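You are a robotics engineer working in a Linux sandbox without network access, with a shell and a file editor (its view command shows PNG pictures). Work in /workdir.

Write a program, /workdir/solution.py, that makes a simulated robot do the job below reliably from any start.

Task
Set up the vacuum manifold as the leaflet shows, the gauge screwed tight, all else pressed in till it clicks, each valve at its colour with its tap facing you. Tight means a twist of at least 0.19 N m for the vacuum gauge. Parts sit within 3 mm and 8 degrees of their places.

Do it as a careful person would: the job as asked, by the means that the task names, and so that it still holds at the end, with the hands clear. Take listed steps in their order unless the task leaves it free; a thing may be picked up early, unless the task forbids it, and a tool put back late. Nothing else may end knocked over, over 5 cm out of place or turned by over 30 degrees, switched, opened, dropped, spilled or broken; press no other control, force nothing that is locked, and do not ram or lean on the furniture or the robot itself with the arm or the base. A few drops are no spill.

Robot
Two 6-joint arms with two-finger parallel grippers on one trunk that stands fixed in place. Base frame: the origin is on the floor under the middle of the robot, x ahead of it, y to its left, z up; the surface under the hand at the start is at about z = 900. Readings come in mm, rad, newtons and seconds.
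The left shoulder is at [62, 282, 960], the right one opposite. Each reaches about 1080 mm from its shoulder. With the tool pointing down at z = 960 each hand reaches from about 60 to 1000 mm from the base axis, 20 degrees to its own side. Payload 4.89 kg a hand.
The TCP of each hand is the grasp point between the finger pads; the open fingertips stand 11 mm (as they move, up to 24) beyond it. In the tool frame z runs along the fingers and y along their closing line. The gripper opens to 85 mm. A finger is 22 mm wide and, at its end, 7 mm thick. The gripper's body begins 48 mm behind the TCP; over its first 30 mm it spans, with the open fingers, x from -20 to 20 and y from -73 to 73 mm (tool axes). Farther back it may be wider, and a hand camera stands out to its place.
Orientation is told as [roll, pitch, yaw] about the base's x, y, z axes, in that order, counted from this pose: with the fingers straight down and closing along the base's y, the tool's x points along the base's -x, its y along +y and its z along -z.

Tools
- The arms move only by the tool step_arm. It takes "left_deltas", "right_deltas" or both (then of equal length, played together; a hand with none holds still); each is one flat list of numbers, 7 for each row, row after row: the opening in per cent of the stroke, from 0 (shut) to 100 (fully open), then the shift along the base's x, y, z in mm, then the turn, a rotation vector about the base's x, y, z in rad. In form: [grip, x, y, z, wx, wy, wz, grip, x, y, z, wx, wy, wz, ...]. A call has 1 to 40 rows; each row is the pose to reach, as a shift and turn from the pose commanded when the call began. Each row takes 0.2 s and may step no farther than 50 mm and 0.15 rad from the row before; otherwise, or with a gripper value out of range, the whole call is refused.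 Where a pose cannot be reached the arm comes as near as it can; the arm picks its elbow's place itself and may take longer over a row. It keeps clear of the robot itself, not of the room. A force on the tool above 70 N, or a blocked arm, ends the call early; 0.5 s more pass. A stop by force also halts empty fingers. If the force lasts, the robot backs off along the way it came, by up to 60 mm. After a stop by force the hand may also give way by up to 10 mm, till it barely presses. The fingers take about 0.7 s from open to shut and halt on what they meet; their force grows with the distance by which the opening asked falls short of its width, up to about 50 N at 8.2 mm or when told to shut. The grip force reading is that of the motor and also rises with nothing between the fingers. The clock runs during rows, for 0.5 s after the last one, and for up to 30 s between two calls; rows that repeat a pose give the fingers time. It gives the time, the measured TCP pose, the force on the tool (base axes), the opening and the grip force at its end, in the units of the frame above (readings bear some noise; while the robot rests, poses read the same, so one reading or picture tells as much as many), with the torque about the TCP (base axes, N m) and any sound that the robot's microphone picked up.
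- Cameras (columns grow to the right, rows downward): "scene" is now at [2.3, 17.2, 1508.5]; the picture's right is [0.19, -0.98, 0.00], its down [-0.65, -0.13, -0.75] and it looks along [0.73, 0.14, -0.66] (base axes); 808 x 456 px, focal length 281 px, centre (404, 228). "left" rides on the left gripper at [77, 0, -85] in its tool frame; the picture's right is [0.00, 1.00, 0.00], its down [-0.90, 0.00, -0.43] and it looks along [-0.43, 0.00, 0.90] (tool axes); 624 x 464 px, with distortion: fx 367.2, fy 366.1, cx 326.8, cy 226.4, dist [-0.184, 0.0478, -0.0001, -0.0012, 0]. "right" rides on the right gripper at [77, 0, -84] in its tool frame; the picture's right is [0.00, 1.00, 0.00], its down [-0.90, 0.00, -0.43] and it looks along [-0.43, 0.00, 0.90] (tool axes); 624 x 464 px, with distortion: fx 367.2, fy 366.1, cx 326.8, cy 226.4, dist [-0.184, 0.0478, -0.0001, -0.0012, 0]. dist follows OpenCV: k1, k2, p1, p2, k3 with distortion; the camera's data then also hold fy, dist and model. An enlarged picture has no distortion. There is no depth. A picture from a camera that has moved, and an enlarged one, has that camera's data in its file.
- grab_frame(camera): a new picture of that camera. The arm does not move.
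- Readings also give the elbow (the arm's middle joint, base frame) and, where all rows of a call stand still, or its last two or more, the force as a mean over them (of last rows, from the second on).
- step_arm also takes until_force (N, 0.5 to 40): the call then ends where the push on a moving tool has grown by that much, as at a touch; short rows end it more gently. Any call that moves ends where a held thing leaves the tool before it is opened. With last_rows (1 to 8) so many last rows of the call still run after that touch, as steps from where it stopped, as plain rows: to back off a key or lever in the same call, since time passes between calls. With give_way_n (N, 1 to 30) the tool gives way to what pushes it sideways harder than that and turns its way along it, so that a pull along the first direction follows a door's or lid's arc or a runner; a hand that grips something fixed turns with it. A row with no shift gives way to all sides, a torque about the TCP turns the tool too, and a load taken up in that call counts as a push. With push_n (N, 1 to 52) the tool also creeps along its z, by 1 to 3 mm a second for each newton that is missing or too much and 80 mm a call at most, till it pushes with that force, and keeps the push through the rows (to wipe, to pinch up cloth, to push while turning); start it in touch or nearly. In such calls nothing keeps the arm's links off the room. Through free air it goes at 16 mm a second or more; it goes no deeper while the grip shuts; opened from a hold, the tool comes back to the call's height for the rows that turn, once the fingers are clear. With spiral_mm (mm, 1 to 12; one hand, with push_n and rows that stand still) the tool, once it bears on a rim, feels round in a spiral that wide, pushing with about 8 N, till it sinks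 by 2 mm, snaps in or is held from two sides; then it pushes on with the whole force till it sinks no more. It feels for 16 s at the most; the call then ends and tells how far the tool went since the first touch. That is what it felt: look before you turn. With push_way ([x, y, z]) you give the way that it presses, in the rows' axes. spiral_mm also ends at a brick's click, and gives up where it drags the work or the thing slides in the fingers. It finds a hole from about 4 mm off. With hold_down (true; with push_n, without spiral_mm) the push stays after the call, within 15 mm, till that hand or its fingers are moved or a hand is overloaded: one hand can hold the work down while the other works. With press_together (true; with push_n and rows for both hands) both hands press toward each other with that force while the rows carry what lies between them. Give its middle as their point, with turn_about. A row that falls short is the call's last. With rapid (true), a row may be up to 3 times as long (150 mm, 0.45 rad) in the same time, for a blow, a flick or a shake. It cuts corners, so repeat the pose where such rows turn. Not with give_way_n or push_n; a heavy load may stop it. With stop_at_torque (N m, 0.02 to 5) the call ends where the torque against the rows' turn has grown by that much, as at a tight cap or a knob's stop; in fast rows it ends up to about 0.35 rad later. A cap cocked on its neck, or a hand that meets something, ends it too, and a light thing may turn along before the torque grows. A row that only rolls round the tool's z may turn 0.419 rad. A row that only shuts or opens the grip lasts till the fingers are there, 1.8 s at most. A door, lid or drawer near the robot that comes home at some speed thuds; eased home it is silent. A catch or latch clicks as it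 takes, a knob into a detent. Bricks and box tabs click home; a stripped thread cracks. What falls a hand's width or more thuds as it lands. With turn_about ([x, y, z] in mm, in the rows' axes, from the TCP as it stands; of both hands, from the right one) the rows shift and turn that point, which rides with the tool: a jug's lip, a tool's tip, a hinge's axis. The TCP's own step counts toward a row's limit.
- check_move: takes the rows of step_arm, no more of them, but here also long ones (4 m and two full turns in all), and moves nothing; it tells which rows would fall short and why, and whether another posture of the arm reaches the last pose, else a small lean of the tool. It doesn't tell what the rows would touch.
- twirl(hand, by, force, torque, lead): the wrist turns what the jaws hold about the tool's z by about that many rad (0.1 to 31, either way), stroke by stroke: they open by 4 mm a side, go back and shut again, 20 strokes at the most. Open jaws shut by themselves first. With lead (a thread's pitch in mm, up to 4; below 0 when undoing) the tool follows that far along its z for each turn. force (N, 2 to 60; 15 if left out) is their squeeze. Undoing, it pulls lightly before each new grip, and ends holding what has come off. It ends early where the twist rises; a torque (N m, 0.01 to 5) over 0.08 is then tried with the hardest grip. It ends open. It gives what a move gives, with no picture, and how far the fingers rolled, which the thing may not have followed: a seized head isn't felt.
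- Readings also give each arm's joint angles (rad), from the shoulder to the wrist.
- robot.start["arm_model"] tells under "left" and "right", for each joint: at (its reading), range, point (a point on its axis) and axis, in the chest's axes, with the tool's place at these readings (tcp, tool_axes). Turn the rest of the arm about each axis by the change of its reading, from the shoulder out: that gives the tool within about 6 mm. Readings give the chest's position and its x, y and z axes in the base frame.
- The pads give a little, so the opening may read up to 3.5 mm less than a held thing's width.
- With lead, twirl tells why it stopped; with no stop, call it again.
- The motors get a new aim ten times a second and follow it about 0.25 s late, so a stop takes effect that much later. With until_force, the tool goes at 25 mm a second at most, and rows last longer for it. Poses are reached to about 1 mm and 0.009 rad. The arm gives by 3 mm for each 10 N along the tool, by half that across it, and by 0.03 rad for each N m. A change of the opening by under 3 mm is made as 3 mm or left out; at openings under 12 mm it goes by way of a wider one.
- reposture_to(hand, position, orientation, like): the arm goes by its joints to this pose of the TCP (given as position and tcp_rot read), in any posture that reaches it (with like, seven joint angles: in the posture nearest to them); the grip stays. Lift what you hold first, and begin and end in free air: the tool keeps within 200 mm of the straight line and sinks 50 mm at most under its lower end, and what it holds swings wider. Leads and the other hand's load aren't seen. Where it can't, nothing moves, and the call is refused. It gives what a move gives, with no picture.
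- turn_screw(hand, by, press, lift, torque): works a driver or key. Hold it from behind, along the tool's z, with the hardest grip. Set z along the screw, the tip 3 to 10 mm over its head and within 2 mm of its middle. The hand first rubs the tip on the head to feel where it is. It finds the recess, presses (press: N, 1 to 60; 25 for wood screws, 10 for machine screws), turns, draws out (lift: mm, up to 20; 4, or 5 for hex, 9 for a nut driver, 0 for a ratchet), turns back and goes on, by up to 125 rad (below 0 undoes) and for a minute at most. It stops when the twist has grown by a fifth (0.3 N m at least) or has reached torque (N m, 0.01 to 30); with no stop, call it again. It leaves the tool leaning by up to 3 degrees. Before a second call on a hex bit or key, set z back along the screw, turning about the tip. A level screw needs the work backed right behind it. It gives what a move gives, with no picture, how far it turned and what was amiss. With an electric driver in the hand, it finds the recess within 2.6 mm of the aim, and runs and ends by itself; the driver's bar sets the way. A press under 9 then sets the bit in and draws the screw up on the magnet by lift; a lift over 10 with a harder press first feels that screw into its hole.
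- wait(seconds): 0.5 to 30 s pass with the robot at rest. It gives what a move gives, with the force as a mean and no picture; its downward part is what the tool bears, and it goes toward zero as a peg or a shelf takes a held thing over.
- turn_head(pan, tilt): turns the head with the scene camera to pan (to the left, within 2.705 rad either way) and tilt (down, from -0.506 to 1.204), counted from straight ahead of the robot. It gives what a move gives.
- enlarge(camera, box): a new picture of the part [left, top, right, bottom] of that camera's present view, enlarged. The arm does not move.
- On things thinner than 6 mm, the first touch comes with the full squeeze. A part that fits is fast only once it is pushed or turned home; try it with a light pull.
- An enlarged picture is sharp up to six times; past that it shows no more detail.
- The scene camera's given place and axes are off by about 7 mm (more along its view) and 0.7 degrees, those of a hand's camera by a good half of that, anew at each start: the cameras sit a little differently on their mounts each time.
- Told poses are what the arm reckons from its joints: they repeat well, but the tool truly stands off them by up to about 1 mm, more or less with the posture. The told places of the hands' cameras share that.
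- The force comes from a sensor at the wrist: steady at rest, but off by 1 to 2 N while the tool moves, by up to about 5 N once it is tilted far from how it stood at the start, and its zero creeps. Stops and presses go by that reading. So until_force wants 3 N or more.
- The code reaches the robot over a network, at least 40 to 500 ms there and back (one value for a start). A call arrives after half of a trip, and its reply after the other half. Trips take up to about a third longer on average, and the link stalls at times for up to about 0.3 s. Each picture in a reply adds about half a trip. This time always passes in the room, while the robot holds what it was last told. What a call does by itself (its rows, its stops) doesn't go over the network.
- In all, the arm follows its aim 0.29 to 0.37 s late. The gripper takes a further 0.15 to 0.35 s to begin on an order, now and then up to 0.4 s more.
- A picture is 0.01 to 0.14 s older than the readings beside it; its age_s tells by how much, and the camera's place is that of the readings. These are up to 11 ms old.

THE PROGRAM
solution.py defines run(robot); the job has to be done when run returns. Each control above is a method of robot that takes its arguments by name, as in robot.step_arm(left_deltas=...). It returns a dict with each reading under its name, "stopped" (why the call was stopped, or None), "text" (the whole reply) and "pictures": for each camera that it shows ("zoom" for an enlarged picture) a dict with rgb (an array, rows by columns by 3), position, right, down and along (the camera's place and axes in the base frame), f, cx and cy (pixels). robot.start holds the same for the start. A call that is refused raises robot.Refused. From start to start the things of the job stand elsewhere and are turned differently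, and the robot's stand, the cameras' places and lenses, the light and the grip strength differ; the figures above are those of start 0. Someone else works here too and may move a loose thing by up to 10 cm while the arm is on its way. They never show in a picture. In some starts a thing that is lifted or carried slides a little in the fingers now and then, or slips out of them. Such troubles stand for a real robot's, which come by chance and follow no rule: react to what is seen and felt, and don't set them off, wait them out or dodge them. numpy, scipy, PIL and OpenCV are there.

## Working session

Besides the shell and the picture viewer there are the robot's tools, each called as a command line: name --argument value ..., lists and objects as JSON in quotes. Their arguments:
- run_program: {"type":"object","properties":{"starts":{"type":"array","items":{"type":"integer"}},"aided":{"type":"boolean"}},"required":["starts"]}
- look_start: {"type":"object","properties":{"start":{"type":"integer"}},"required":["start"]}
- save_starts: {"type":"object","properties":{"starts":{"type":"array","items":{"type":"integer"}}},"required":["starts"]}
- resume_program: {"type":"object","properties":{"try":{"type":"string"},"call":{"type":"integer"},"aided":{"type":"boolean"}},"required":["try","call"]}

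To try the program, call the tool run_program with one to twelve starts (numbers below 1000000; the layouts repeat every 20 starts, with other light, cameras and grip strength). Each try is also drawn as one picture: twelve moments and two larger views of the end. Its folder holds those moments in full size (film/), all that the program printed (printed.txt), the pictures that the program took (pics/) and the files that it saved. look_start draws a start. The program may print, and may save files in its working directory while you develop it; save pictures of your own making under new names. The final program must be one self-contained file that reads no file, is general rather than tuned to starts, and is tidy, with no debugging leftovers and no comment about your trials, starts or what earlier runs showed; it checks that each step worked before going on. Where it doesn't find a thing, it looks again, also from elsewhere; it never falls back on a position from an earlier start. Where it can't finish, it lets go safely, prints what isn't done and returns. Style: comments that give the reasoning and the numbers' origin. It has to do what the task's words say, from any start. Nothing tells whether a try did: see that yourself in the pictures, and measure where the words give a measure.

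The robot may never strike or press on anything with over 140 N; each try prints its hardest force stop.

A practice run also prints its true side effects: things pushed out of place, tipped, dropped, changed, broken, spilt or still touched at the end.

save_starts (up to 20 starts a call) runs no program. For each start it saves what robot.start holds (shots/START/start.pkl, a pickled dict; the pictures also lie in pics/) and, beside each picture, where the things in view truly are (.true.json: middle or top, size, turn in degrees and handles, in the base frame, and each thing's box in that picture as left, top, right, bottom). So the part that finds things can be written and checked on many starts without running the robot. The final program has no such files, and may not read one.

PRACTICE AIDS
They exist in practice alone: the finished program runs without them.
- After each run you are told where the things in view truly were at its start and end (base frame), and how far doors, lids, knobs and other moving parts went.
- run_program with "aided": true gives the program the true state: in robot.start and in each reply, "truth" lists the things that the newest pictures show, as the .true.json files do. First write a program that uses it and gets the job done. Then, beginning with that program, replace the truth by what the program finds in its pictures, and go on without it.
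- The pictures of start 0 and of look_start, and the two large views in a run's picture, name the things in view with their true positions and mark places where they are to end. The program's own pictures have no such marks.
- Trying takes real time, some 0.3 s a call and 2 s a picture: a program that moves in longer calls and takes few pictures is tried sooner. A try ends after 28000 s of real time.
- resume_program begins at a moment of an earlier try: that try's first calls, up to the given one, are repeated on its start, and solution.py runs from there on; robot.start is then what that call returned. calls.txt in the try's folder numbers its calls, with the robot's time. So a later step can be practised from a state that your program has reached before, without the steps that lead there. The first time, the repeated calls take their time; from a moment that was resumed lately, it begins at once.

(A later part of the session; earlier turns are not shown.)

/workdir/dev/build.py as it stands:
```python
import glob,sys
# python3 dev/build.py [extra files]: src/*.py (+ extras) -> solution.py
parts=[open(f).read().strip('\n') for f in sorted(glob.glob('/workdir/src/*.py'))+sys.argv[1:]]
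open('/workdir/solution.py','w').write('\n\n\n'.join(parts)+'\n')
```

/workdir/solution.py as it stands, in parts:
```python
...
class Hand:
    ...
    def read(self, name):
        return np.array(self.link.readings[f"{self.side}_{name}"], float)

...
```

```bash
cd /workdir && cat src/50_bench.py src/60_plan.py
```

```text
# ---------------------------------------------------------------------------
# What is known of the bench, and finding it in pictures.
# ---------------------------------------------------------------------------
BENCH_HEIGHT = 900  # as the robot's description has it, till the manifold is measured
GOOD_FIT = 0.42  # between the agreement of false and of true fits


def level(x, y, z, yaw=0.0):
    return pose(rot(yaw * Z), (x, y, z))


def on_surface(shift_mm, turn_rad, height_mm=0.5):
    """Slack of a thing that stands level."""
    return vec(shift_mm, shift_mm, height_mm, 0.002, 0.002, turn_rad)


def find_level(view, shapes, near, reach, yaws, tolerance, height_mm=0.5):
    """Search for a thing that stands level, within `reach` (x, y) of a pose."""
    ranked = search(view, shapes, [near @ turn(yaw * Z) for yaw in yaws],
                    grid((*reach, 0), tolerance), tolerance, gap=3 * tolerance)
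    return best_of(refine(view, shapes, guess, on_surface(tolerance * 2, 0.05, height_mm),
                          2 * tolerance, gap=tolerance) for _, guess in ranked[:3])


class Bench:
    def __init__(self):
        self.tray = self.manifold = self.holder = self.rack = self.leaflet = None
        self.fitted = {}  # name: (part, pose in the manifold's frame)
        self.loose = []  # (part, pose) as last seen
        self.phantoms = []  # (part, pose) of finds that a closer look didn't bear out

    @property
    def floor(self):
        return self.tray[2, 3]

    def places(self, part):
        return [T for p, T in self.loose if p is part]

    def others(self, part, place):
        """The loose parts but this one; those of one kind are told apart by their places."""
        return [(p, T) for p, T in self.loose
                if p is not part or KIT[part] > 1 and norm(p.middle(T) - p.middle(place)) > 12]

    def note(self, part, place):
        self.loose = self.others(part, place) + [(part, place)]

    def forget(self, part, place):
        self.loose = self.others(part, place)

    def believes(self, part, place, score):
        """Whether a fit is good enough; where one proved false before, it has to be sure."""
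        doubted = any(p is part and norm(p.middle(T) - p.middle(place)) < 8 and T[:3, 2] @ place[:3, 2] > 0.9
                      for p, T in self.phantoms)
        return score > (part.sure if doubted else part.least)

    def in_rack(self, part, place):
        if part not in RACKED_AT or self.rack is None or place[2, 2] < 0.9:
            return False
        x, y, z = apply(inv(self.rack), place[:3, 3])
        return RACK[0].distance(vec(x, y, 17)) < 0 and abs(z - RACKED_AT[part]) < 4

    def racked(self):
        return [(part, T) for part, T in self.loose if self.in_rack(part, T)]

    def on_manifold(self, place):
        return place[2, 2] > 0.9 and place[2, 3] > self.manifold[2, 3] - 4

    def assembly(self):
        """The manifold's shapes, with the round trunks of the parts that are on it."""
        return MANIFOLD + [Rod(part.trunk.low, part.trunk.high, part.trunk.radii[0], at=T[:3, 3], rims=(1,))
                           for part, T in self.fitted.values()]

    def fixtures(self):
        """(pose, solids) of what is large enough to hide a part or to carry it."""
        body = [Block((-34, -167, -70), (26, 127, -12)), Block((-54, -155, -70), (46, 122, -52)),
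                Block((-9, -192, -70), (1, -160, -28))]
        found = [(self.manifold, body), (self.holder, solids(HOLDER)), (self.rack, RACK)]
        return [(T, shapes) for T, shapes in found if T is not None]

    def screens(self):
        return (self.fixtures() + self.board()
                + [(self.manifold @ T, part.shapes) for part, T in self.fitted.values()])

    def ground(self):
        return [(self.tray, [Block((-150, -420, -99), (150, 420, 0)),
                             Block((-2000, -2000, -99), (2000, 2000, -TRAY_FLOOR))])]

    def board(self):
        """The leaflet with the wedge under it."""
        if self.leaflet is None:
            return []
        return [(self.leaflet @ turn(math.pi / 6 * Y), [Block((0, 0, 0), (120, 420, 302))])]

    def obstacles(self, without=None, ground=True):
        """(pose, solids) of all that the arms must keep off."""
        fixed = [Block((sx * 143, -420, -9), (sx * 150, 420, 8)) for sx in (-1, 1)]
        fixed += [Block((-150, sy * 413, -9), (150, sy * 420, 8)) for sy in (-1, 1)]
        fixed += [Block((222, -2000, -99), (900, 2000, 700))]  # the shelf and all under it
        found = [(self.tray, fixed)] + self.screens() + self.ground() * ground
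        if self.manifold is not None:
            found.append((self.manifold, [Block((-8, -160, -20), (8, 108, 0))]))
        return found + [(T, p.shapes) for p, T in (self.others(*without) if without else self.loose)]

    def levels(self, point, R):
        """Heights at which a part seen about here, and turned like this, may have its
        lowest point: on a surface or, upright, in one of the holder's holes."""
        inside = (np.abs(apply(inv(self.tray), point))[:2] - (150, 420)).max()
        found = [self.floor] * bool(inside < 20) + [self.floor - TRAY_FLOOR] * bool(inside > -5)
        for T, shapes in self.fixtures():
            top = vec(*apply(inv(T), point)[:2], shapes[0].high[2])
            if shapes[0].distance(top) < 8:
                height = apply(T, top)[2]
                found += [height] + [height - TIP] * bool(T is self.holder and R[2, 2] > 0.9)
        return found

    def within_bounds(self, point):
        """Whether a point is on the open bench, short of the shelf."""
        x, y, _ = apply(inv(self.tray), point)
        return -400 < x < 215 and abs(y) < 650

    def plausible(self, view, part, place):
        """Whether a part would show fairly whole there, and not be inside a fixture, have
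        its tip in the bench, or lean steeply with no fixture to lean on."""
        body = apply(place, part.hull[part.hull[:, 2] >= 0])
        room = clearance(self.fixtures(), body).min()
        steep = (0.75 if part is GAUGE else 0.55) < abs(place[2, 2]) < 0.97
        return (room > -4 and (room < 5 or not steep)
                and apply(place, -TIP * Z)[2] > self.floor - TRAY_FLOOR - 1
                and view.shows(apply(inv(view.camera), body)).mean() > 0.55)

    def resting(self, view, part, pixel):
        """The poses in which a part may rest with its mark at a pixel."""
        point = view.at_height(pixel, self.floor + 12)
        return [pose(R, view.at_height(pixel, height + (R @ part.mark)[2] - part.foot(pose(R))) - R @ part.mark)
                for R in part.rests for height in self.levels(point, R)]

    def guesses(self, view, part, pixel):
        """Rough poses, best first, of a part that was sighted at a pixel."""
        # The patch's middle may be nearly half the part's width from its mark.
        ranked = search(view, part.shapes, self.resting(view, part, pixel),
                        grid((0.45 * part.width, 0.45 * part.width, 0), part.grain), part.grain)
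        return (T for score, T in ranked if score > 0.15 and self.plausible(view, part, T))

    def settle(self, view, part, guess):
        """Fit a part to a view, knowing that it rests on something."""
        height = min(self.levels(part.middle(guess), guess), key=lambda z: abs(z - part.foot(guess)))
        score, place = refine(view, part.shapes, guess, vec(4, 4, 4, 0.2, 0.2, 0.2), 2.1 * part.grain,
                              belief=lambda T: [(part.foot(T) - height) / 0.3])
        return score * self.plausible(view, part, place), place

    def sightings(self, view, part):
        """Pixels at which a telling colour of a loose part shows on the bench.  The
        manifold's holes and dots don't count, nor do the parts on it or in the rack."""
        taken = list(apply(self.manifold, [BOSS] + PORTS + [p + (-21, 0, -12) for p in PORTS]))
        for other, T in self.racked() + [(p, self.manifold @ T) for p, T in self.fitted.values()]:
            taken += list(apply(T, between(0 * Z, other.length * Z, 10)))
        if part in RACKED_AT:  # their colours are also found on the other parts
            taken += [apply(T, other.mark) for other, T in self.loose if other is not part]
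        for colour, sizes in part.signs.items():
            for pixel in view.blobs(colour, self.floor, *sizes):
                point = view.at_height(pixel, self.floor + 12)
                tops = [view.at_height(pixel, z + 12) for z in self.levels(point, DOWN)]
                if (self.within_bounds(point) and view.shows(apply(inv(view.camera), tops)).any()
                        and all(norm(view.at_height(pixel, p[2]) - p) > 11 for p in taken)):
                    yield pixel

    def known(self, view, part, pixel):
        """Poses of the known parts that account for a sighting."""
        marks = [(apply(T, part.mark), T) for T in self.places(part)]
        return [T for mark, T in marks if norm(view.at_height(pixel, mark[2]) - mark) < 11 + part.width / 5]

    def spot(self, view, part, pixel):
        """(agreement, pose) of the part at a sighting."""
        return best_of(self.settle(view, part, T) for T in itertools.islice(self.guesses(view, part, pixel), 6))


def find_racked(view, part, rack):
    """(agreement, pose) of each part of this kind that stands in the rack, best first."""
    cells = [rack @ shift(cell + (0, 0, RACKED_AT[part])) for cell in grid((40, 60, 0), 20)]
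    found = []
    for _, guess in search(view, part.shapes, cells, grid((10, 10, 0), 1.0), 1.0)[:12]:
        # A few edges that peep out beside a finger would match anything.
        top = apply(inv(view.camera) @ guess, part.trunk.ends[1].edges(None, 3)[0])
        if view.shows(top).mean() > 0.5 and all(norm(guess[:3, 3] - T[:3, 3]) > 20 for _, T in found):
            found.append(refine(view, part.shapes, guess, vec(2, 2, 0.5, 0.02, 0.02, 0.01), 3))
    return sorted(found, key=lambda result: -result[0])


def clearance(obstacles, points):
    """Each point's distance from the nearest obstacle."""
    nearest = np.full(points.shape[:-1], np.inf)
    flat = points.reshape(-1, 3)
    centre = flat.mean(0)
    radius = norm(flat - centre).max()
    for T, shapes in obstacles:
        back = inv(T)
        near = [s for s in solids(shapes) if s.distance(apply(back, centre)) < radius + 70]
        local = apply(back, points) if near else None
        for shape in near:
            nearest = np.minimum(nearest, shape.distance(local))
    return nearest


# ---------------------------------------------------------------------------
# Planning: clear ways, places to look from, and grasps.
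# ---------------------------------------------------------------------------
def up(T, mm):
    return shift(0, 0, mm) @ T


def back(T, mm):
    """A tool pose drawn back along its fingers."""
    return T @ shift(0, 0, -mm)


def arm_room(hand, T, obstacles):
    """Room round the forearm and the wrist, which are at most 58 mm in radius."""
    joints = hand.chain.solve(T)
    if joints is None:
        return np.inf
    points = hand.chain.forward(joints)[1]
    spine = np.concatenate([between(a, b, 30) for a, b in zip(points[2:5], points[3:])] + [points[2:]])
    return clearance(obstacles, spine).min() - 58


def within_reach(hand, T):
    """T, drawn toward the arm's foot as far as the arm needs."""
    inward = unit((hand.chain.points[0] - T[:3, 3]) * (1, 1, 0))
    return next((shift(mm * inward) @ T for mm in range(0, 300, 20)
                 if hand.chain.reaches(shift(mm * inward) @ T)), T)


def travel(hand, goal, bench):
    """Go to a pose by a way that is clear of all that is known, and high enough to
    pass over loose things that aren't: the tallest stands 73 mm above the tray."""
    obstacles = bench.obstacles()
    points = hull(fingers(max(hand.width, hand.opening)) + WRIST, 12)
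    if hand.part:
        points = np.r_[points, apply(hand.grasp, hand.part.hull)]
    ways = [[goal]] if norm(goal[:3, 3] - hand.aim[:3, 3]) < 60 else []
    for height in bench.floor + vec(85, 130, 175, 220, 300):
        ways.append([within_reach(hand, up(T, max(0, height - apply(T, points)[:, 2].min())))
                     for T in (hand.aim, goal)] + [goal])
    for stops in ways:
        room = [min(clearance(obstacles, apply(T, points)).min(), arm_room(hand, T, obstacles))
                for T in [hand.aim] + hand.path(stops, 25) + [goal]]
        if min(room) > min(12, room[0] - 1, max(room[-1] - 1, 2)):
            if len(stops) > 1 and stops[-2][2, 3] > goal[2, 3] + 5:
                hand.move(*stops[:-1])
                return hand.approach(goal)
            return hand.move(*stops)
    raise Trouble(f"there is no clear way for the {hand.side} arm")


def vantage(hand, bench, point, distance, yaw=0.0, lean=0.0):
    """A tool pose whose camera looks at a point from this distance.  At yaw 0 it looks
    from the robot's side.  The tool leans, or turns, further where the arm needs it."""
    obstacles = bench.obstacles()
    points = hull(fingers(hand.opening) + WRIST, 12)
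    outward = unit((point - hand.chain.points[0]) * (1, 1, 0))
    for extra, spin in itertools.product((0, 0.2, 0.4, 0.6), (0, -0.5, 0.5)):
        R = rot(extra * np.cross(outward, Z)) @ rot((yaw + spin) * Z) @ rot(-lean * Y) @ DOWN
        T = pose(R, point - R @ apply(hand.mount, (0, 0, distance)))
        if (hand.chain.reaches(T) and arm_room(hand, T, obstacles) > 15
                and clearance(obstacles, apply(T, points)).min() > 15):
            return T
    raise Trouble(f"the {hand.side} hand has no place to look from")


# A planned grasp: its cost, the tool's pose, the part's width there, and the opening
# to come with: 3.5 mm to spare on each side, and not under 12 mm, as smaller openings
# go by way of a wider one.
class Grasp(collections.namedtuple("Grasp", "cost tool width")):
    @property
    def opening(self):
        return max(self.width + 7, 12.5)


LEANS = np.radians((0, -15, 15, -30, 30))


def grasps(place, holds):
    """All the ways to take a part by these holds.  Leaning the tool, and taking the
    part near a pad's edge, each add to the cost."""
    axis = place[:3, 2]
    for hold in holds:
        point, reach = apply(place, hold.point), fingertips(hold.width)
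        if hold.line is not None:
            lines = [place[:3, :3] @ hold.line]
        elif abs(axis[2]) > 0.8:
            lines = [place[:3, :3] @ line for line in FLATS[:6]]
        else:
            lines = [rot(lean * axis) @ unit(np.cross(axis, Z)) for lean in LEANS]
        for line, lean, side in itertools.product(lines, LEANS, (1, -1)):
            z = rot(lean * line) @ unit(line[2] * line - Z)
            R = axes_from(z, side * np.cross(line, z))
            if angle(z, -Z) < 0.7:
                for offset, depth in itertools.product(hold.offsets, hold.depths):
                    cost = hold.cost + 2 * angle(z, -Z) + 0.08 * abs(offset) + 0.3 * (hold.depths[0] - depth)
                    yield Grasp(cost, pose(R, point - R @ (offset, 0, reach - depth)), hold.width)


@functools.lru_cache(None)
def finger_points(width, opening):
    """Points on the hand at an opening, with the fingers as long as at this width."""
    longer = vec(0, 0, fingertips(width) - fingertips(opening))
    boxes = fingers(opening)
    return np.r_[hull(boxes[0::4], 3), hull(boxes[1::4], 4), hull(boxes[2::4] + boxes[3::4] + WRIST, 9)] + longer


def best_grasp(hand, bench, part, place, candidates):
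    """The cheapest grasp that the arm reaches and that leaves room round the fingers."""
    ground, others = bench.ground(), bench.obstacles(without=(part, place), ground=False)
    body = apply(place, hull(part.shapes, 1.5))
    # A small cost on turning keeps the choice from flipping between looks.
    ranked = sorted((g._replace(cost=g.cost + 0.1 * angle(g.tool[:3, 0], hand.aim[:3, 0]))
                     for g in candidates), key=lambda g: g.cost)
    best = None
    for grasp in ranked:
        if best and grasp.cost >= best.cost:
            break
        T, points = grasp.tool, finger_points(grasp.width, grasp.opening)
        if clearance(ground, apply(T, points)).min() < 0.7:
            continue
        room = clearance(others, apply(T, points)).min()
        cost = grasp.cost + 1.2 * max(0, 3.5 - room)
        if room < 0.3 or best and cost >= best.cost:
            continue
        # Nothing of the part but the place of the hold may meet the shutting fingers.
        if clearance([(T, fingers(grasp.width + 2.4) + fingers(grasp.opening))], body).min() < 0.3:
            continue
        way = np.concatenate([apply(back(T, mm), points) for mm in (8, 18, 35)])
        if (clearance(others, way).min() > min(room, 2) - 0.3 and hand.chain.reaches(T)
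                and hand.chain.reaches(back(T, 55)) and arm_room(hand, T, others) > 10):
            best = grasp._replace(cost=cost)
    return best
```

```bash
cd /workdir && cat src/70_scout.py
```

```text
# ---------------------------------------------------------------------------
# Finding things, and finding them again.
# ---------------------------------------------------------------------------
SMALL_TURNS = np.radians(np.arange(-12, 13, 4))
EMPTY = 2.0  # mm: fingers that shut further than this hold nothing
SIDES = (0.0, -0.9, 0.9)  # yaws to look from, one after the other
# Four pictures cover the tray and the bench in front of it; these are their middles.
OUTLOOKS = ((40, 0, 0), (40, 330, 0), (-190, 0, 0), (40, -300, 0))


class Scout:
    """The two hands as eyes.  One works at a time, while the other waits aside."""

    def __init__(self, robot):
        self.link, self.bench = Link(robot), Bench()
        self.left, self.right = Hand(self.link, "left"), Hand(self.link, "right")

    def park(self, hand):
        """In front of its own shoulder, higher than anything on the bench."""
        place = upright(vec(390, math.copysign(370, hand.chain.points[0][1]), BENCH_HEIGHT + 310))
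        if self.bench.tray is None:
            hand.move(place)
        elif norm(hand.aim[:3, 3] - place[:3, 3]) > 5:
            travel(hand, place, self.bench)

    def go(self, hand, goal):
        self.park(self.right if hand is self.left else self.left)
        travel(hand, goal, self.bench)

    def face(self, hand, point, distance, yaw=0.0, lean=0.0):
        if not hand.part:
            hand.opening = STROKE  # open fingers hide the least
        self.go(hand, vantage(hand, self.bench, point, distance, yaw, lean))

    def look(self, hand, at=None, span=None):
        """A view that knows what stands in the way of loose parts."""
        view = hand.look(at, span)
        view.screens += self.bench.screens()
        return view

    def find_tray(self):
        """Search the head's picture for the tray, over all of the bench in reach."""
        picture = self.link.start["pictures"]["scene"]
        for pan in (0.0, 0.3, -0.3, None):
            camera = pose(axes_from(vec(*picture["along"]), vec(*picture["right"])), picture["position"])
            view = View(picture, camera, bench_white(picture["rgb"]))
            score, tray = find_level(view, TRAY, level(750, 0, BENCH_HEIGHT + TRAY_FLOOR), (250, 280),
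                                     SMALL_TURNS, 8)
            # This camera is coarse, and the arms hide some of the rim.
            if score > 0.3:
                self.bench.tray = level(*tray[:3, 3], heading(tray[:3, 0]))
                return
            if pan is not None:
                self.park(self.left)
                self.park(self.right)
                self.link.call("turn_head", pan=pan, tilt=0.7)
                picture = self.link.call("grab_frame", camera="scene")["pictures"]["scene"]
        raise Trouble("the tray wasn't found")

    def locate(self, hand, name, shapes, near, reach, span, height_mm=0.5):
        """Find a fixture near a pose on the tray: first in a whole picture, then in an
        enlarged one.  Gives its pose and both views."""
        for yaw in SIDES:
            self.face(hand, near[:3, 3], 360, yaw)
            wide = hand.look()
            wide.white = hand.white = bench_white(wide.rgb)
            _, place = find_level(wide, shapes, near, reach, SMALL_TURNS, 3, height_mm)
            close = hand.look(place[:3, 3], span)
            score, place = refine(close, shapes, place, on_surface(3, 0.02, height_mm), 2.5, gap=1.5)
            if score > GOOD_FIT:
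                return place, wide, close
        raise Trouble(f"the {name} wasn't found")

    def find_manifold(self, hand):
        bench = self.bench
        bench.manifold, _, far = self.locate(hand, "manifold", bench.assembly(),
                                             up(bench.tray, MANIFOLD_HEIGHT), (120, 150), 360, 4.0)
        return far

    def set_up(self, hand):
        """Calibrate a hand's camera; the manifold's height gives the tray's."""
        bench = self.bench
        for _ in range(3):
            self.park(hand)
            hand.see_pads()
            far = self.find_manifold(hand)
            self.face(hand, apply(bench.manifold, (0, -25, 0)), 190)
            score, manifold = hand.calibrate([far, hand.look()], bench.manifold)
            if score > GOOD_FIT:
                bench.manifold, bench.tray[2, 3] = manifold, manifold[2, 3] - MANIFOLD_HEIGHT
                return
        raise Trouble(f"the {hand.side} camera couldn't be calibrated")

    def fit_tray(self, view):
        score, tray = find_level(view, TRAY, self.bench.tray, (45, 45), np.radians((-3, 0, 3)), 2.5, 0.1)
        if score > GOOD_FIT:
            self.bench.tray = tray

    def find_rack(self):
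        """The rack stands in the right half of the tray, with the gauge and the columns."""
        bench = self.bench
        rack, wide, close = self.locate(self.right, "rack", RACK, bench.tray @ shift(0, -280, 0),
                                        (120, 150), 230)
        self.fit_tray(wide)
        bench.loose = [(part, T) for part, T in bench.loose if not bench.in_rack(part, T)]
        bench.rack = rack
        close.screens.append((rack, RACK))
        bench.loose += [(part, T) for part in RACKED_AT for score, T in find_racked(close, part, rack)
                        if score > GOOD_FIT]

    def find_leaflet(self):
        """It stands beyond the tray's left end, where the left forearm may meet it."""
        bench = self.bench
        near = bench.tray @ shift(0, 480, -TRAY_FLOOR)
        for yaw in (0.7, 1.1):
            self.face(self.left, apply(near, (80, 80, 100)), 560, yaw, 0.45)
            score, place = find_level(self.left.look(), LEAFLET, near, (240, 100),
                                      np.radians(np.arange(-10, 31, 2.5)), 5)
            if score > 0.3:
                bench.leaflet = place
                return

    def find_holder(self):
        """The holder lies in the left half of the tray, with most loose parts about it."""
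        bench = self.bench
        bench.holder, wide, _ = self.locate(self.left, "holder", HOLDER, bench.tray @ shift(0, 280, 0),
                                            (120, 150), 230)
        self.fit_tray(wide)
        wide.screens += bench.screens()
        self.survey(self.left, wide)

    def unplaced(self, part):
        """How many parts of this kind are neither fitted nor held."""
        placed = [p for p, _ in self.bench.fitted.values()] + [self.left.part, self.right.part]
        return KIT[part] - placed.count(part)

    def wanted(self, sought):
        """The kinds of parts to look out for.  The gauge and the columns are hard to tell
        from other things, and are only looked for by name."""
        return [part for part in KIT if self.unplaced(part) and (part is sought or part not in RACKED_AT)]

    def survey(self, hand, wide, sought=None):
        """Enlarge each patch of a telling colour that no known part accounts for."""
        bench, enlarged = self.bench, []
        for part in self.wanted(sought):
            for pixel in bench.sightings(wide, part):
                point = wide.at_height(pixel, bench.floor + 12)
                if not bench.known(wide, part, pixel) and all(norm(point - p) > 15 for p in enlarged):
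                    self.inspect(hand, point, part)
                    enlarged.append(point)

    def inspect(self, hand, point, sought):
        """Bring up to date what is known of the parts in a close-up about a point."""
        bench = self.bench
        view = self.look(hand, point, 160 if sought in RACKED_AT else 120)
        kinds = self.wanted(sought)
        expected = [(part, T) for part, T in bench.loose if part in kinds and bench.plausible(view, part, T)]
        found = [(*bench.settle(view, part, T), part) for part, T in expected]
        for part, T in expected:
            bench.forget(part, T)
        for score, place, part in found:
            if score > part.sure:
                bench.note(part, place)
        found += [(*bench.spot(view, part, pixel), part) for part in kinds
                  for pixel in bench.sightings(view, part) if not bench.known(view, part, pixel)]
        for score, place, part in sorted(found, key=lambda entry: entry[0]):
            if score and bench.believes(part, place, score):
                bench.note(part, place)

    def hunt(self, part, count, outlooks, yaws=(0.0,)):
        """Look over the bench till so many loose parts of this kind are known."""
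        bench = self.bench
        for yaw, outlook in itertools.product(yaws, outlooks):
            hand = self.left if outlook[1] >= 0 else self.right
            if len(bench.places(part)) < count:
                with contextlib.suppress(Trouble):  # there are other places to look from
                    self.face(hand, apply(bench.tray, outlook), 330, yaw)
                    self.survey(hand, self.look(hand), part)

    def seek(self, part):
        """The places of the loose parts of this kind.  If none is known, look all over the
        bench, then from other sides, for what hides behind the holder or the manifold."""
        if part in RACKED_AT and not self.bench.places(part):
            self.find_rack()
        self.hunt(part, 1, OUTLOOKS, (0.0, -1.4, 1.4))
        if not self.bench.places(part):
            raise Trouble(f"no {part.name} was found")
        return self.bench.places(part)

    def find_again(self, hand, part, place):
        """Look at a loose part from close by; it may have been moved."""
        bench = self.bench
        if bench.in_rack(part, place) or bench.on_manifold(place):
            view = self.look(hand, apply(place, (0, 0, part.length)), 110)
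            score, found = refine(view, part.shapes, place, vec(3, 3, 0.7, 0.01, 0.01, 0.05), 3)
            bench.forget(part, place)
            if score > part.least:
                bench.note(part, found)
        else:
            self.inspect(hand, part.middle(place), part)
        for found in bench.places(part):
            if norm(part.middle(found) - part.middle(place)) < 25:
                return found
        bench.phantoms.append((part, place))
        raise Trouble(f"the {part.name} isn't where it was")

    def check_manifold(self, hand, point):
        """Fit the manifold afresh in this hand's own view, from close by: the errors of
        the arm and the camera then drop out between the held part and its port."""
        bench = self.bench
        view = hand.look(point, 190)
        view.screens += [(bench.manifold @ T, part.shapes) for part, T in bench.fitted.values()]
        if hand.part:
            view.screens.append((hand.tool @ hand.grasp, hand.part.shapes))
        score, found = refine(view, bench.assembly(), bench.manifold, on_surface(2, 0.003, 0.7), 2.5, gap=0.7)
        if score < GOOD_FIT:
            raise Trouble("the manifold isn't where it was")
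        bench.manifold = found

    def check_width(self, hand):
        if hand.width < EMPTY:
            part, hand.part = hand.part, None
            raise Trouble(f"the {part.name} slipped from the {hand.side} hand")

    def check_load(self, hand):
        """Fit the held part in the hand's own view: it shifts as the fingers shut, and
        it may slide later.  Whatever it does, its axis stays midway between the pads."""
        self.check_width(hand)
        part, tool = hand.part, hand.tool
        guess = tool @ hand.grasp
        view = hand.look(part.middle(guess), part.length + 50)
        score, found = refine(view, part.shapes, guess, vec(2, 2, 2, 0.05, 0.05, 0.05), 3, gap=0.6,
                              belief=lambda T: apply(inv(tool) @ T, (0 * Z, 30 * Z))[:, 1] / 0.3)
        if score < 0.35:  # lower than GOOD_FIT, as the pads hide the clearest edges
            raise Trouble(f"the {part.name} doesn't sit as it should in the {hand.side} hand")
        # One picture tells the distance only to about 1.5 mm.  The grasp told it to
        # about 0.6 mm, unless the part has plainly moved since.
        sight = unit(part.middle(found) - view.camera[:3, 3])
        moved = part.middle(found) - part.middle(guess)
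        doubt = 0.6 + norm(np.cross(moved, sight))
        hand.grasp = inv(tool) @ shift(-sight * (moved @ sight) * 1.5 ** 2 / (1.5 ** 2 + doubt ** 2)) @ found

    def watch_seat(self, hand, part, seat, sides):
        """For each of these sides (None is where the hand is), the pose of a part that stands
        on a seat, or None.  The hole fixes it sideways, so one picture tells height and turn."""
        bench = self.bench
        for side in sides:
            try:
                if side is not None:
                    self.face(hand, part.middle(bench.manifold @ seat), 190, side)
                self.check_manifold(hand, apply(bench.manifold, seat[:3, 3]))
            except Trouble:
                continue
            home = bench.manifold @ seat
            view = hand.look(part.middle(home), part.length + 60)
            poses = [home @ turn(yaw * Z) for yaw in (YAWS if part in VALVES.values() else [0])]
            guesses = [T for _, T in search(view, part.shapes, poses, np.outer(np.arange(TIP + 1), Z), 1)]
            score, found = best_of(refine(view, part.shapes, T, vec(0.3, 0.3, 2, 0.01, 0.01, 0.1), 2.5, gap=0.7)
                                   for T in [home] + guesses[:1])
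            yield found if score > part.least else None

    def sits_wrong(self, hand, part, seat):
        """Whether pictures show a fitted part standing proud or turned; one good view clears
        it.  A part that is home reads up to 3 mm high, a valve that isn't about 7 mm."""
        wrong = False
        for found in self.watch_seat(hand, part, seat, (None, *SIDES)):
            if found is not None:
                error = inv(self.bench.manifold @ seat) @ found
                wrong = error[2, 3] > 3.5 or part in VALVES.values() and abs(heading(error[:3, 0])) > 0.11
                if not wrong:
                    break
        return wrong
```

```bash
cd /workdir && cat src/80_job.py; python3 dev/build.py dev/wrap.py; python3 -c "import ast;ast.parse(open('solution.py').read())"
```

```text
# ---------------------------------------------------------------------------
# The job.
# ---------------------------------------------------------------------------
HOVER = 55  # how far back the hand stops for a last look
ATTEMPTS = 6
TOP_LEANS = np.radians((0, -10, 10, -20, 20, -30, 30, -38, 38, -45, 45))


def pinches(part, place):
    """Grasps of a lying part by its lower end alone, with the camera on the side of its
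    top: they leave the top free for the other hand."""
    return [g for g in grasps(place, [part.pinch]) if g.tool[:3, 0] @ place[:3, 2] > 0.99]


def from_above(part, line, lean=0.0):
    """The tool's pose, in a part's frame, for a grasp round its top that closes along a line."""
    z = rot(lean * line) @ -Z
    point = (part.length - part.bite / 2) * Z
    return pose(axes_from(z, np.cross(line, z)), point - z * (fingertips(part.width) - part.bite / 2))


class Job(Scout):
    def take(self, hand, part, place, ways, leeway=3.0):
        """Grasp a loose part by the best of the grasps that `ways` gives for its pose.
        A width within `leeway` of the planned one shows that it hasn't turned."""
        bench = self.bench
        for look in range(4):
            grasp = best_grasp(hand, bench, part, place, ways(place))
            if not grasp:
                raise Trouble(f"the {hand.side} hand can't get at the {part.name}")
            hover, hand.opening = back(grasp.tool, HOVER), grasp.opening
            change = inv(hand.aim) @ hover
            if look and norm(change[:3, 3]) < 20 and norm(rotvec(change[:3, :3])) < 0.3:
                break
            self.go(hand, hover)
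            place = self.find_again(hand, part, place)
        else:
            raise Trouble(f"the {part.name} looks different each time")
        hand.move(back(grasp.tool, HOVER - 10), stride=10)
        hand.approach(back(grasp.tool, 14))
        if hand.feel(grasp.tool):
            if norm(hand.aim[:3, 3] - grasp.tool[:3, 3]) > 2.5:
                hand.move(back(grasp.tool, HOVER), stride=10)
                raise Trouble(f"the fingers met something beside the {part.name}")
            hand.move(back(hand.aim, 1))
        hand.grip(0)
        if hand.width < EMPTY or abs(hand.width - grasp.width) > leeway:
            self.let_go(hand, grasp.opening - hand.width)
            raise Trouble(f"the fingers didn't shut on the {part.name} as they should")
        bench.forget(part, place)
        hand.part, hand.grasp = part, inv(hand.tool) @ place

    def take_top(self, part, place, seat):
        """Grasp a standing part round its top; gives the hand, or None if neither can.
        At the far ports a wrist has to lean back toward its shoulder, so the part is taken
        with the least lean that will do at its seat.  The gauge, to be twirled, allows none."""
        hands = (self.right, self.left) if part in RACKED_AT else (self.left, self.right)
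        for hand, lean in itertools.product(hands, [0.0] if part is GAUGE else TOP_LEANS):
            tools = [from_above(part, line, lean) for line in FLATS]
            if part in VALVES.values():
                tools = [tool for tool in tools if self.facing(hand, part, inv(tool), seat) is not None]
            elif self.facing(hand, part, inv(tools[0]), seat) is None:
                continue

            def ways(T):
                return [Grasp(0, T @ tool, part.width) for tool in tools]

            if best_grasp(hand, self.bench, part, place, ways(place)):
                self.take(hand, part, place, ways)
                return hand
        return None

    def lift(self, hand):
        hand.move(up(hand.aim, 20), up(hand.aim, 60), stride=10)
        self.check_width(hand)
        return hand

    def let_go(self, hand, by=9):
        """Open a little, and draw back along the fingers."""
        hand.grip(hand.width + by)
        hand.part = None
        hand.move(back(hand.aim, 15), back(hand.aim, HOVER), stride=15)

    def lay_down(self, hand):
        """Lay the held part on the free bench in front of the tray, midway between the
        arms, and turned so that the right wrist can pinch it.  One that is upside down
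        is set down askew, so that it falls on its side."""
        bench, part = self.bench, hand.part
        table = bench.floor - TRAY_FLOOR
        points = np.r_[finger_points(hand.width, hand.width + 9), apply(hand.grasp, part.hull)]
        tilts = (0.7, -0.7) if (hand.aim @ hand.grasp)[2, 2] < -0.7 else (0.0,)
        for y, yaw, tilt in itertools.product((0, 80, -80), (0, 0.8, -0.8, 1.6, -1.6, 2.4, -2.4), tilts):
            tool = turn(yaw * Z) @ hand.aim @ turn(tilt * Y)
            spot = vec(apply(bench.tray, (-225, 0, 0))[0], y, 0)
            tool = shift((spot - part.middle(tool @ hand.grasp)) * (1, 1, 0)) @ tool
            tool = up(tool, table - apply(tool, points)[:, 2].min())
            place = tool @ hand.grasp
            toward_top = heading(-place[:3, 2])
            if (hand.chain.reaches(tool) and clearance(bench.obstacles(ground=False), apply(tool, points)).min() > 20
                    and all(self.right.chain.reaches(upright(place[:3, 3], toward_top + d)) for d in (-0.3, 0, 0.3))):
                self.go(hand, up(tool, 25))
                hand.feel(up(tool, -1))
                self.let_go(hand)
                bench.note(part, place)
                return self.find_again(hand, part, place)
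        raise Trouble(f"there is no free place for the {part.name}")

    def hand_over(self):
        """The right hand holds a part by its lower end; the left takes it round its top.
        Both lean by 45 degrees, so that the wrists and cameras stay apart."""
        giver, taker, part = self.right, self.left, self.right.part
        meeting = vec(apply(self.bench.tray, (-130, 0, 0))[0], 0, self.bench.floor + 170)
        self.go(giver, pose(axes_from(vec(0, 1, -1), vec(0, 1, 1)), meeting))
        self.check_load(giver)
        place = giver.tool @ giver.grasp
        line = unit(place[:3, :3].T @ giver.tool[:3, 1] * (1, 1, 0))
        if part in VALVES.values():
            line = max(FLATS, key=lambda flat: flat @ line)
        tool = place @ from_above(part, line)
        taker.opening = part.width + 12
        travel(taker, back(tool, 110), self.bench)
        taker.move(back(tool, 25), stride=20)
        if taker.feel(tool):
            taker.move(back(tool, HOVER), stride=15)
            raise Trouble(f"the left hand met the {part.name} too early")
        taker.grip(0)
        if abs(taker.width - part.width) > 2.5:
            self.let_go(taker, part.width + 12 - taker.width)
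            raise Trouble(f"the left hand missed the {part.name}")
        taker.part, taker.grasp = part, inv(taker.tool) @ giver.tool @ giver.grasp
        self.let_go(giver, 22)

    def fetch(self, part, seat):
        """Get a part into a hand, held round its top, and give that hand.  A lying part is
        pinched and handed over; if it is hemmed in, it is first moved to the free bench."""
        bench = self.bench
        places = self.seek(part)
        for moves in range(3):
            for place in places:
                hand = place[2, 2] > 0.5 and self.take_top(part, place, seat)
                if hand:
                    return self.lift(hand)
            for place in places:
                pinch = best_grasp(self.right, bench, part, place, pinches(part, place))
                if pinch and (pinch.cost < 1 or moves):
                    self.take(self.right, part, place, lambda T: pinches(part, T))
                    self.lift(self.right)
                    self.hand_over()
                    return self.left
            for hand, place in itertools.product((self.left, self.right), places):
                if best_grasp(hand, bench, part, place, grasps(place, part.holds)):
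                    self.take(hand, part, place, lambda T: grasps(T, part.holds), leeway=np.inf)
                    places = [self.lay_down(self.lift(hand))]
                    break
            else:
                break
        raise Trouble(f"neither hand can get at the {part.name}")

    def facing(self, hand, part, grasp, seat):
        """The seat (manifold frame), turned as the part is to sit on it, or None if the
        hand can't get there.  A valve's tap faces the robot; the other parts are round,
        and go in whichever way leaves the fingers room."""
        bench, options = self.bench, []
        obstacles, points = bench.obstacles(), finger_points(part.width, part.width + 9)
        for yaw in [0.0] if part in VALVES.values() else YAWS:
            tool = bench.manifold @ seat @ turn(yaw * Z) @ inv(grasp)
            room = clearance(obstacles, apply(tool, points)).min()
            if room > 1.5 and hand.chain.reaches(tool) and hand.chain.reaches(up(tool, TIP + 10)):
                options.append((min(room, 6) - angle(tool[:3, 0], hand.aim[:3, 0]), seat @ turn(yaw * Z)))
        return best_of(options)[1]

    def line_up(self, hand, seat):
        """Hold the part over its seat, and look at both.  Gives the tool's pose with the
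        part home."""
        bench = self.bench
        self.check_width(hand)
        seat = self.facing(hand, hand.part, hand.grasp, seat)
        if seat is None:
            raise Trouble(f"the {hand.side} hand can't bring the {hand.part.name} to its place")
        self.go(hand, up(bench.manifold @ seat @ inv(hand.grasp), TIP + 10))
        self.check_load(hand)
        self.check_manifold(hand, apply(bench.manifold, seat[:3, 3]))
        return bench.manifold @ seat @ inv(hand.grasp)

    def enter(self, hand, home, went_in):
        """Feel the tip into its hole.  The chamfer takes it from about 1.5 mm off; else
        it is tried round about, first along the line of sight, where the doubt is most."""
        sight = heading((home @ hand.grasp)[:3, 3] - (home @ hand.mount)[:3, 3])
        rings = [(0, 0)] + [(1.5, a) for a in (180, 0, 90, 270)] + [(2.8, a) for a in range(0, 360, 60)]
        self.link.clicked = False
        for radius, degrees in rings:
            goal = shift(rot((sight + math.radians(degrees)) * Z) @ (radius * X)) @ home
            hand.move(up(goal, TIP + 3), stride=4)
            hand.feel(up(goal, -3), 6.0, 1.5)
            if went_in(hand, goal):
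                return
            hand.move(up(goal, TIP + 3), stride=4)
            self.check_width(hand)
        raise Trouble(f"the {hand.part.name} didn't go into its hole")

    def press_home(self, hand, home):
        """Press till it clicks, and tell whether it did.  The arm gives way like a spring,
        about 1.8 N for each mm, so each step adds some 6 N; a push fit takes 45 N at most.
        A tip that hasn't sunk at all under half of that stands on the rim.  The click may
        come a millimetre or two short of home, so a light push is made firm after it."""
        start, rest = hand.aim, hand.read("wrist_force")[2]
        for depth in np.arange(3.5, 45, 3.5):
            push, height = hand.read("wrist_force")[2] - rest, hand.tool[2, 3]
            on_rim = height > max(start[2, 3] - 0.8, home[2, 3] + TIP / 2)
            if push > (18 if self.link.clicked else 22 if on_rim else 50):
                break
            if hand.play([up(start, 1.75 - depth), up(start, -depth)])["stopped"]:
                break
        hand.move(up(hand.aim, hand.tool[2, 3] - hand.aim[2, 3]), stride=5)
        return self.link.clicked

    def screw_tight(self, hand):
        """The thread has a pitch of 1 mm and takes about three turns.  0.25 N m is a
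        third more than the job asks for, which covers the sensor's error."""
        # If the gauge has slid in the fingers, they first move back onto its axis.
        middle = apply(hand.tool @ hand.grasp, (0, 0, GAUGE.length - GAUGE.bite / 2))
        centred = shift(middle - (GAUGE.length - GAUGE.bite / 2) * Z) @ from_above(
            GAUGE, unit(hand.tool[:3, 1] * (1, 1, 0)))
        if norm((centred - hand.tool)[:2, 3]) > 1.5 or angle(hand.tool[:3, 2], -Z) > 0.035:
            hand.grip(hand.width + 9)
            hand.move(centred, stride=3)
        for _ in range(6):
            reply = self.link.call("twirl", hand=hand.side, by=2 * math.pi, force=20, torque=0.25, lead=1.0)
            hand.aim, hand.opening, hand.part = hand.tool, hand.width, None
            if "twist" in (reply["stopped"] or ""):
                return hand.move(back(hand.aim, 15), back(hand.aim, HOVER), stride=15)
        raise Trouble("the gauge didn't come tight")

    def fit_part(self, part, seat):
        """Bring a part to its seat and fasten it there.  Gives the hand that did it."""
        hand = next((hand for hand in (self.left, self.right) if hand.part is part), None)
        hand = hand or self.fetch(part, seat)
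        home = self.line_up(hand, seat)
        if part is GAUGE:
            # Its thread meets the boss's 4 mm above home; the rim is at 9 mm.
            self.enter(hand, home, lambda hand, goal: hand.aim[2, 3] - goal[2, 3] < 6.5)
            self.screw_tight(hand)
        else:
            self.enter(hand, home, self.press_home)
            self.let_go(hand)
        return hand

    def finish(self, part, seat, place):
        """Fasten a part that stands on its seat already.  It isn't lifted, as it may hold
        fast and take the manifold along; for the same reason it needn't click again."""
        self.bench.note(part, place)
        hand = self.take_top(part, place, seat)
        if not hand:
            raise Trouble(f"neither hand can get at the {part.name} on its seat")
        if part is GAUGE:
            self.screw_tight(hand)
            return hand
        place = hand.aim @ hand.grasp
        error = inv(place) @ self.bench.manifold @ seat
        if part in VALVES.values():
            hand.move(place @ turn(heading(error[:3, 0]) * Z) @ inv(hand.grasp))
        self.link.clicked = False
        self.press_home(hand, hand.aim)
        self.let_go(hand)
        return hand

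    def get_ready(self, attempt):
        for hand in (self.left, self.right):
            hand.aim = hand.tool
        self.find_tray()
        self.set_up(self.right)
        self.find_rack()
        self.set_up(self.left)
        self.find_leaflet()
        self.find_holder()

    def feel_hands(self):
        """After a mishap: where the hands are, and whether they still hold anything."""
        for hand in (self.left, self.right):
            hand.aim = hand.tool
            if hand.part:
                hand.grip(0)
                if hand.width < EMPTY:
                    hand.part = None

    def recover(self, part, seat, keep):
        """Look at everything afresh, as things may have been moved or dropped, and lay down
        what the hands hold; with `keep`, a part that is held round its top stays in the hand.
        Gives the part's pose if it stands on its seat."""
        bench = self.bench
        self.feel_hands()
        lowest = min(self.left.aim, self.right.aim, key=lambda T: T[2, 3])  # the one that was at work
        self.find_manifold(self.right if self.left.part else self.left)
        if not (self.left.part or self.right.part):
            hand = self.right if part in RACKED_AT else self.left
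            standing = next(self.watch_seat(hand, part, seat, SIDES), None)
            if standing is not None:
                return standing
        self.find_rack()
        self.find_holder()
        self.hunt(part, self.unplaced(part), [apply(inv(bench.tray), lowest[:3, 3]) * (1, 1, 0), *OUTLOOKS])
        for hand in (self.left, self.right):
            if hand.part and not (keep and hand.grasp[2, 2] < -0.6):
                self.lay_down(hand)
        return None

    def do_step(self, name, part, seat, attempt):
        standing = self.recover(part, seat, keep=attempt % 2) if attempt else None
        hand = self.fit_part(part, seat) if standing is None else self.finish(part, seat, standing)
        self.bench.fitted[name] = part, seat
        if self.sits_wrong(hand, part, seat):
            if standing is None:
                del self.bench.fitted[name]
                raise Trouble("it doesn't sit as it should")
            print(f"Not done: {name} still sits wrong, and more force would only do harm.")

    def clear_hands(self):
        """Lay down whatever is still held, and take both hands away."""
        self.feel_hands()
        for hand in (self.left, self.right):
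            if hand.part:
                with contextlib.suppress(Trouble):
                    self.lay_down(hand)
        for hand in (self.left, self.right):
            with contextlib.suppress(Trouble):
                self.park(hand)


def steps():
    """(name, part, seat) in the leaflet's order.  The columns go on from the far port,
    so that the leaning hand is always over valves that are still bare."""
    ports = list(enumerate(zip(PORT_COLOURS, PORTS), 1))
    yield "the gauge", GAUGE, shift(BOSS)
    yield from ((f"the stopper in port {n}", STOPPER, shift(p)) for n, (c, p) in ports if c == "black")
    yield from ((f"the valve in port {n}", VALVES[c], shift(p) @ turn(math.pi * Z))
                for n, (c, p) in ports if c != "black")
    yield from ((f"the column on valve {n}", COLUMN, up(shift(p), VALVES[c].length))
                for n, (c, p) in ports if c != "black")


def persist(name, action, *arguments):
    """Repeat an action, which is told the attempt's number, till it goes through."""
    for attempt in range(ATTEMPTS):
        try:
            return action(*arguments, attempt)
        except Trouble as trouble:
            print(f"With {name}: {trouble}.")
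    raise Trouble(f"{name} went wrong {ATTEMPTS} times")


def run(robot):
    job = Job(robot)
    try:
        persist("the first look round", job.get_ready)
        for name, part, seat in steps():
            persist(name, job.do_step, name, part, seat)
    except Trouble as trouble:
        missing = [name for name, _, _ in steps() if name not in job.bench.fitted]
        print(f"Stopped, as {trouble}.  Not done: {', '.join(missing)}.")
    job.clear_hands()
```

```bash
cd /workdir && python3 dev/build.py dev/wrap.py && python3 -c "import ast;ast.parse(open('solution.py').read())" && wc -l solution.py && grep -c "inject\|x6" solution.py; nproc
```

```text
1979 solution.py
0
2
```

run_program --starts '[41,42,43,44]'

```text
start 41: the program ran to its end; ended at 783 s after 369 calls; force stops 0; side effects: none; picture: runs/023_start41/film.png
truly, at the start (base frame, mm): vacuum gauge middle [757.0, -298.0, 950.0], turned -90.0 degrees; luer stopper middle [664.0, 447.0, 911.0], turned 16.0 degrees; luer stopper middle [789.0, 50.0, 911.0], turned -91.0 degrees; red luer valve middle [787.0, 360.0, 931.0], turned -90.0 degrees; yellow luer valve middle [644.0, 382.0, 912.0], turned 16.0 degrees; green luer valve middle [787.0, 415.0, 931.0], turned -90.0 degrees; blue luer valve middle [642.0, 287.0, 912.0], turned 41.0 degrees; binding column middle [722.0, -190.0, 942.0], turned -90.0 degrees; binding column middle [722.0, -240.0, 942.0], turned -90.0 degrees; binding column middle [792.0, -190.0, 942.0], turned -90.0 degrees; binding column middle [792.0, -240.0, 942.0], turned -90.0 degrees; column holder middle [757.0, -240.0, 921.0], turned -90.0 degrees; vacuum manifold middle [707.0, 58.0, 934.0], turned -90.0 degrees; manifold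 tray middle [757.0, 60.0, 906.0], turned -90.0 degrees
truly, at the end (base frame, mm): vacuum gauge middle [711.0, -54.0, 977.0], turned -84.0 degrees; luer stopper middle [711.0, -5.0, 969.0], turned -90.0 degrees; luer stopper middle [711.0, 115.0, 969.0], turned -109.0 degrees; red luer valve middle [707.0, 195.0, 976.0], turned -89.0 degrees; yellow luer valve middle [707.0, 154.0, 975.0], turned -86.0 degrees; green luer valve middle [707.0, 75.0, 975.0], turned -88.0 degrees; blue luer valve middle [707.0, 34.0, 976.0], turned -87.0 degrees; binding column middle [711.0, 75.0, 1022.0], turned -91.0 degrees; binding column middle [711.0, 35.0, 1022.0], turned -91.0 degrees; binding column middle [711.0, 155.0, 1022.0], turned -29.0 degrees; binding column middle [711.0, 195.0, 1022.0], turned -74.0 degrees
truly, parts that move: rear unit fourth drawer slides from 0 (shut) to 300 (open) mm: 0 at the start, 0 to 0 on the way, 0 at the end

cpu 67

start 42: the program ran to its end; ended at 1095 s after 473 calls; force stops 0; side effects: none; picture: runs/023_start42/film.png
truly, at the start (base frame, mm): vacuum gauge middle [807.0, -248.0, 950.0], turned -90.0 degrees; luer stopper middle [897.0, 372.0, 911.0], turned 74.0 degrees; red luer valve middle [819.0, 316.0, 912.0], turned -135.0 degrees; yellow luer valve middle [679.0, 452.0, 912.0], turned -21.0 degrees; green luer valve middle [814.0, 505.0, 912.0], turned -112.0 degrees; blue luer valve middle [728.0, 367.0, 912.0], turned 83.0 degrees; binding column middle [772.0, -140.0, 942.0], turned -90.0 degrees; binding column middle [772.0, -190.0, 942.0], turned -90.0 degrees; binding column middle [842.0, -140.0, 942.0], turned -90.0 degrees; binding column middle [842.0, -190.0, 942.0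], turned -90.0 degrees; vacuum manifold middle [757.0, 108.0, 934.0], turned -90.0 degrees
truly, at the end (base frame, mm): vacuum gauge middle [760.0, -4.0, 977.0], turned -84.0 degrees; luer stopper middle [760.0, 45.0, 969.0], turned -105.0 degrees; luer stopper middle [761.0, 165.0, 969.0], turned 94.0 degrees; red luer valve middle [757.0, 245.0, 975.0], turned -90.0 degrees; yellow luer valve middle [757.0, 205.0, 975.0], turned -87.0 degrees; green luer valve middle [756.0, 125.0, 975.0], turned -91.0 degrees; blue luer valve middle [756.0, 85.0, 975.0], turned -89.0 degrees; binding column middle [761.0, 125.0, 1022.0], turned -91.0 degrees; binding column middle [760.0, 85.0, 1022.0], turned -91.0 degrees; binding column middle [761.0, 245.0, 1022.0], turned -91.0 degrees; binding column middle [761.0, 205.0, 1022.0], turned -45.0 degrees
truly, parts that move: rear unit fourth drawer slides from 0 (shut) to 300 (open) mm: 0 at the start, 0 to 0 on the way, 0 at the end; film box flap turns from 0 (shut) to 120 (open) degrees: 16 at the start, 16 to 16 on the way, 16 at the end
 76  252.3    !! the stopper isn't where it was
cpu 85

start 43: the program ran to its end; ended at 960 s after 445 calls; force stops 1, the hardest at 70 N; side effects: none; picture: runs/023_start43/film.png
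truly, at the start (base frame, mm): vacuum gauge middle [757.0, -198.0, 950.0], turned -90.0 degrees; luer stopper middle [877.0, 452.0, 911.0], turned -121.0 degrees; luer stopper middle [823.0, 442.0, 911.0], turned -8.0 degrees; red luer valve middle [851.0, 358.0, 912.0], turned -59.0 degrees; yellow luer valve middle [718.0, 515.0, 931.0], turned -90.0 degrees; green luer valve middle [842.0, 518.0, 912.0], turned 132.0 degrees; blue luer valve middle [690.0, 452.0, 917.0], turned -144.0 degrees; binding column middle [722.0, -90.0, 942.0], turned -90.0 degrees; binding column middle [722.0, -140.0, 942.0], turned -90.0 degrees; binding column middle [792.0, -90.0, 942.0], turned -90.0 degrees; binding column middle [792.0, -140.0, 942.0], turned -90.0 degrees; vacuum manifold middle [707.0, 158.0, 934.0], turned -90.0 degrees; manifold tray middle [757.0, 160.0, 906.0], turned -90.0 degrees
truly, at the end (base frame, mm): vacuum gauge middle [711.0, 46.0, 977.0], turned -83.0 degrees; luer stopper middle [711.0, 215.0, 969.0], turned 130.0 degrees; luer stopper middle [711.0, 95.0, 969.0], turned -104.0 degrees; red luer valve middle [707.0, 295.0, 975.0], turned -89.0 degrees; yellow luer valve middle [707.0, 255.0, 975.0], turned -89.0 degrees; green luer valve middle [707.0, 175.0, 975.0], turned -90.0 degrees; blue luer valve middle [707.0, 135.0, 976.0], turned -89.0 degrees; binding column middle [711.0, 175.0, 1022.0], turned -91.0 degrees; binding column middle [711.0, 135.0, 1022.0], turned -90.0 degrees; binding column middle [711.0, 255.0, 1022.0], turned -61.0 degrees; binding column middle [711.0, 295.0, 1022.0], turned -45.0 degrees
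truly, parts that move: rear unit fourth drawer slides from 0 (shut) to 300 (open) mm: 0 at the start, 0 to 0 on the way, 0 at the end; film box flap turns from 0 (shut) to 120 (open) degrees: 16 at the start, 16 to 16 on the way, 16 at the end
 76  241.2    !! the stopper isn't where it was
cpu 83

start 44: the program ran to its end; ended at 1046 s after 477 calls; force stops 0; side effects: none; picture: runs/023_start44/film.png
truly, at the start (base frame, mm): vacuum gauge middle [707.0, -298.0, 950.0], turned -90.0 degrees; luer stopper middle [827.0, 0.0, 911.0], turned -125.0 degrees; luer stopper middle [836.0, 359.0, 911.0], turned 136.0 degrees; red luer valve middle [826.0, 293.0, 912.0], turned 1.0 degrees; yellow luer valve middle [681.0, 454.0, 912.0], turned 91.0 degrees; green luer valve middle [812.0, 465.0, 916.0], turned -65.0 degrees; blue luer valve middle [667.0, 360.0, 931.0], turned -90.0 degrees; binding column middle [672.0, -190.0, 942.0], turned -90.0 degrees; binding column middle [672.0, -240.0, 942.0], turned -90.0 degrees; binding column middle [742.0, -190.0, 942.0], turned -90.0 degrees; binding column middle [742.0, -240.0, 942.0], turned -90.0 degrees; valve holder middle [707.0, 360.0, 912.0], turned -90.0 degrees; vacuum manifold middle [657.0, 58.0, 934.0], turned -90.0 degrees; column holder middle [707.0, -240.0, 921.0], turned -90.0 degrees
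truly, at the end (base frame, mm): vacuum gauge middle [660.0, -54.0, 977.0], turned -84.0 degrees; luer stopper middle [660.0, -5.0, 969.0], turned -107.0 degrees; luer stopper middle [661.0, 115.0, 969.0], turned -15.0 degrees; red luer valve middle [657.0, 195.0, 975.0], turned -89.0 degrees; yellow luer valve middle [656.0, 155.0, 976.0], turned -87.0 degrees; green luer valve middle [656.0, 75.0, 975.0], turned -88.0 degrees; blue luer valve middle [656.0, 35.0, 975.0], turned -90.0 degrees; binding column middle [661.0, 75.0, 1022.0], turned -90.0 degrees; binding column middle [660.0, 35.0, 1022.0], turned -90.0 degrees; binding column middle [661.0, 195.0, 1022.0], turned -91.0 degrees; binding column middle [661.0, 155.0, 1022.0], turned -120.0 degrees; valve holder middle [707.0, 360.0, 912.0], turned -90.0 degrees; column holder middle [707.0, -240.0, 921.0], turned -90.0 degrees
truly, parts that move: rear unit fourth drawer slides from 0 (shut) to 300 (open) mm: 0 at the start, 0 to 0 on the way, 0 at the end; film box flap turns from 0 (shut) to 120 (open) degrees: 16 at the start, 16 to 16 on the way, 16 at the end
 74  242.8    !! the stopper isn't where it was
cpu 107
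```

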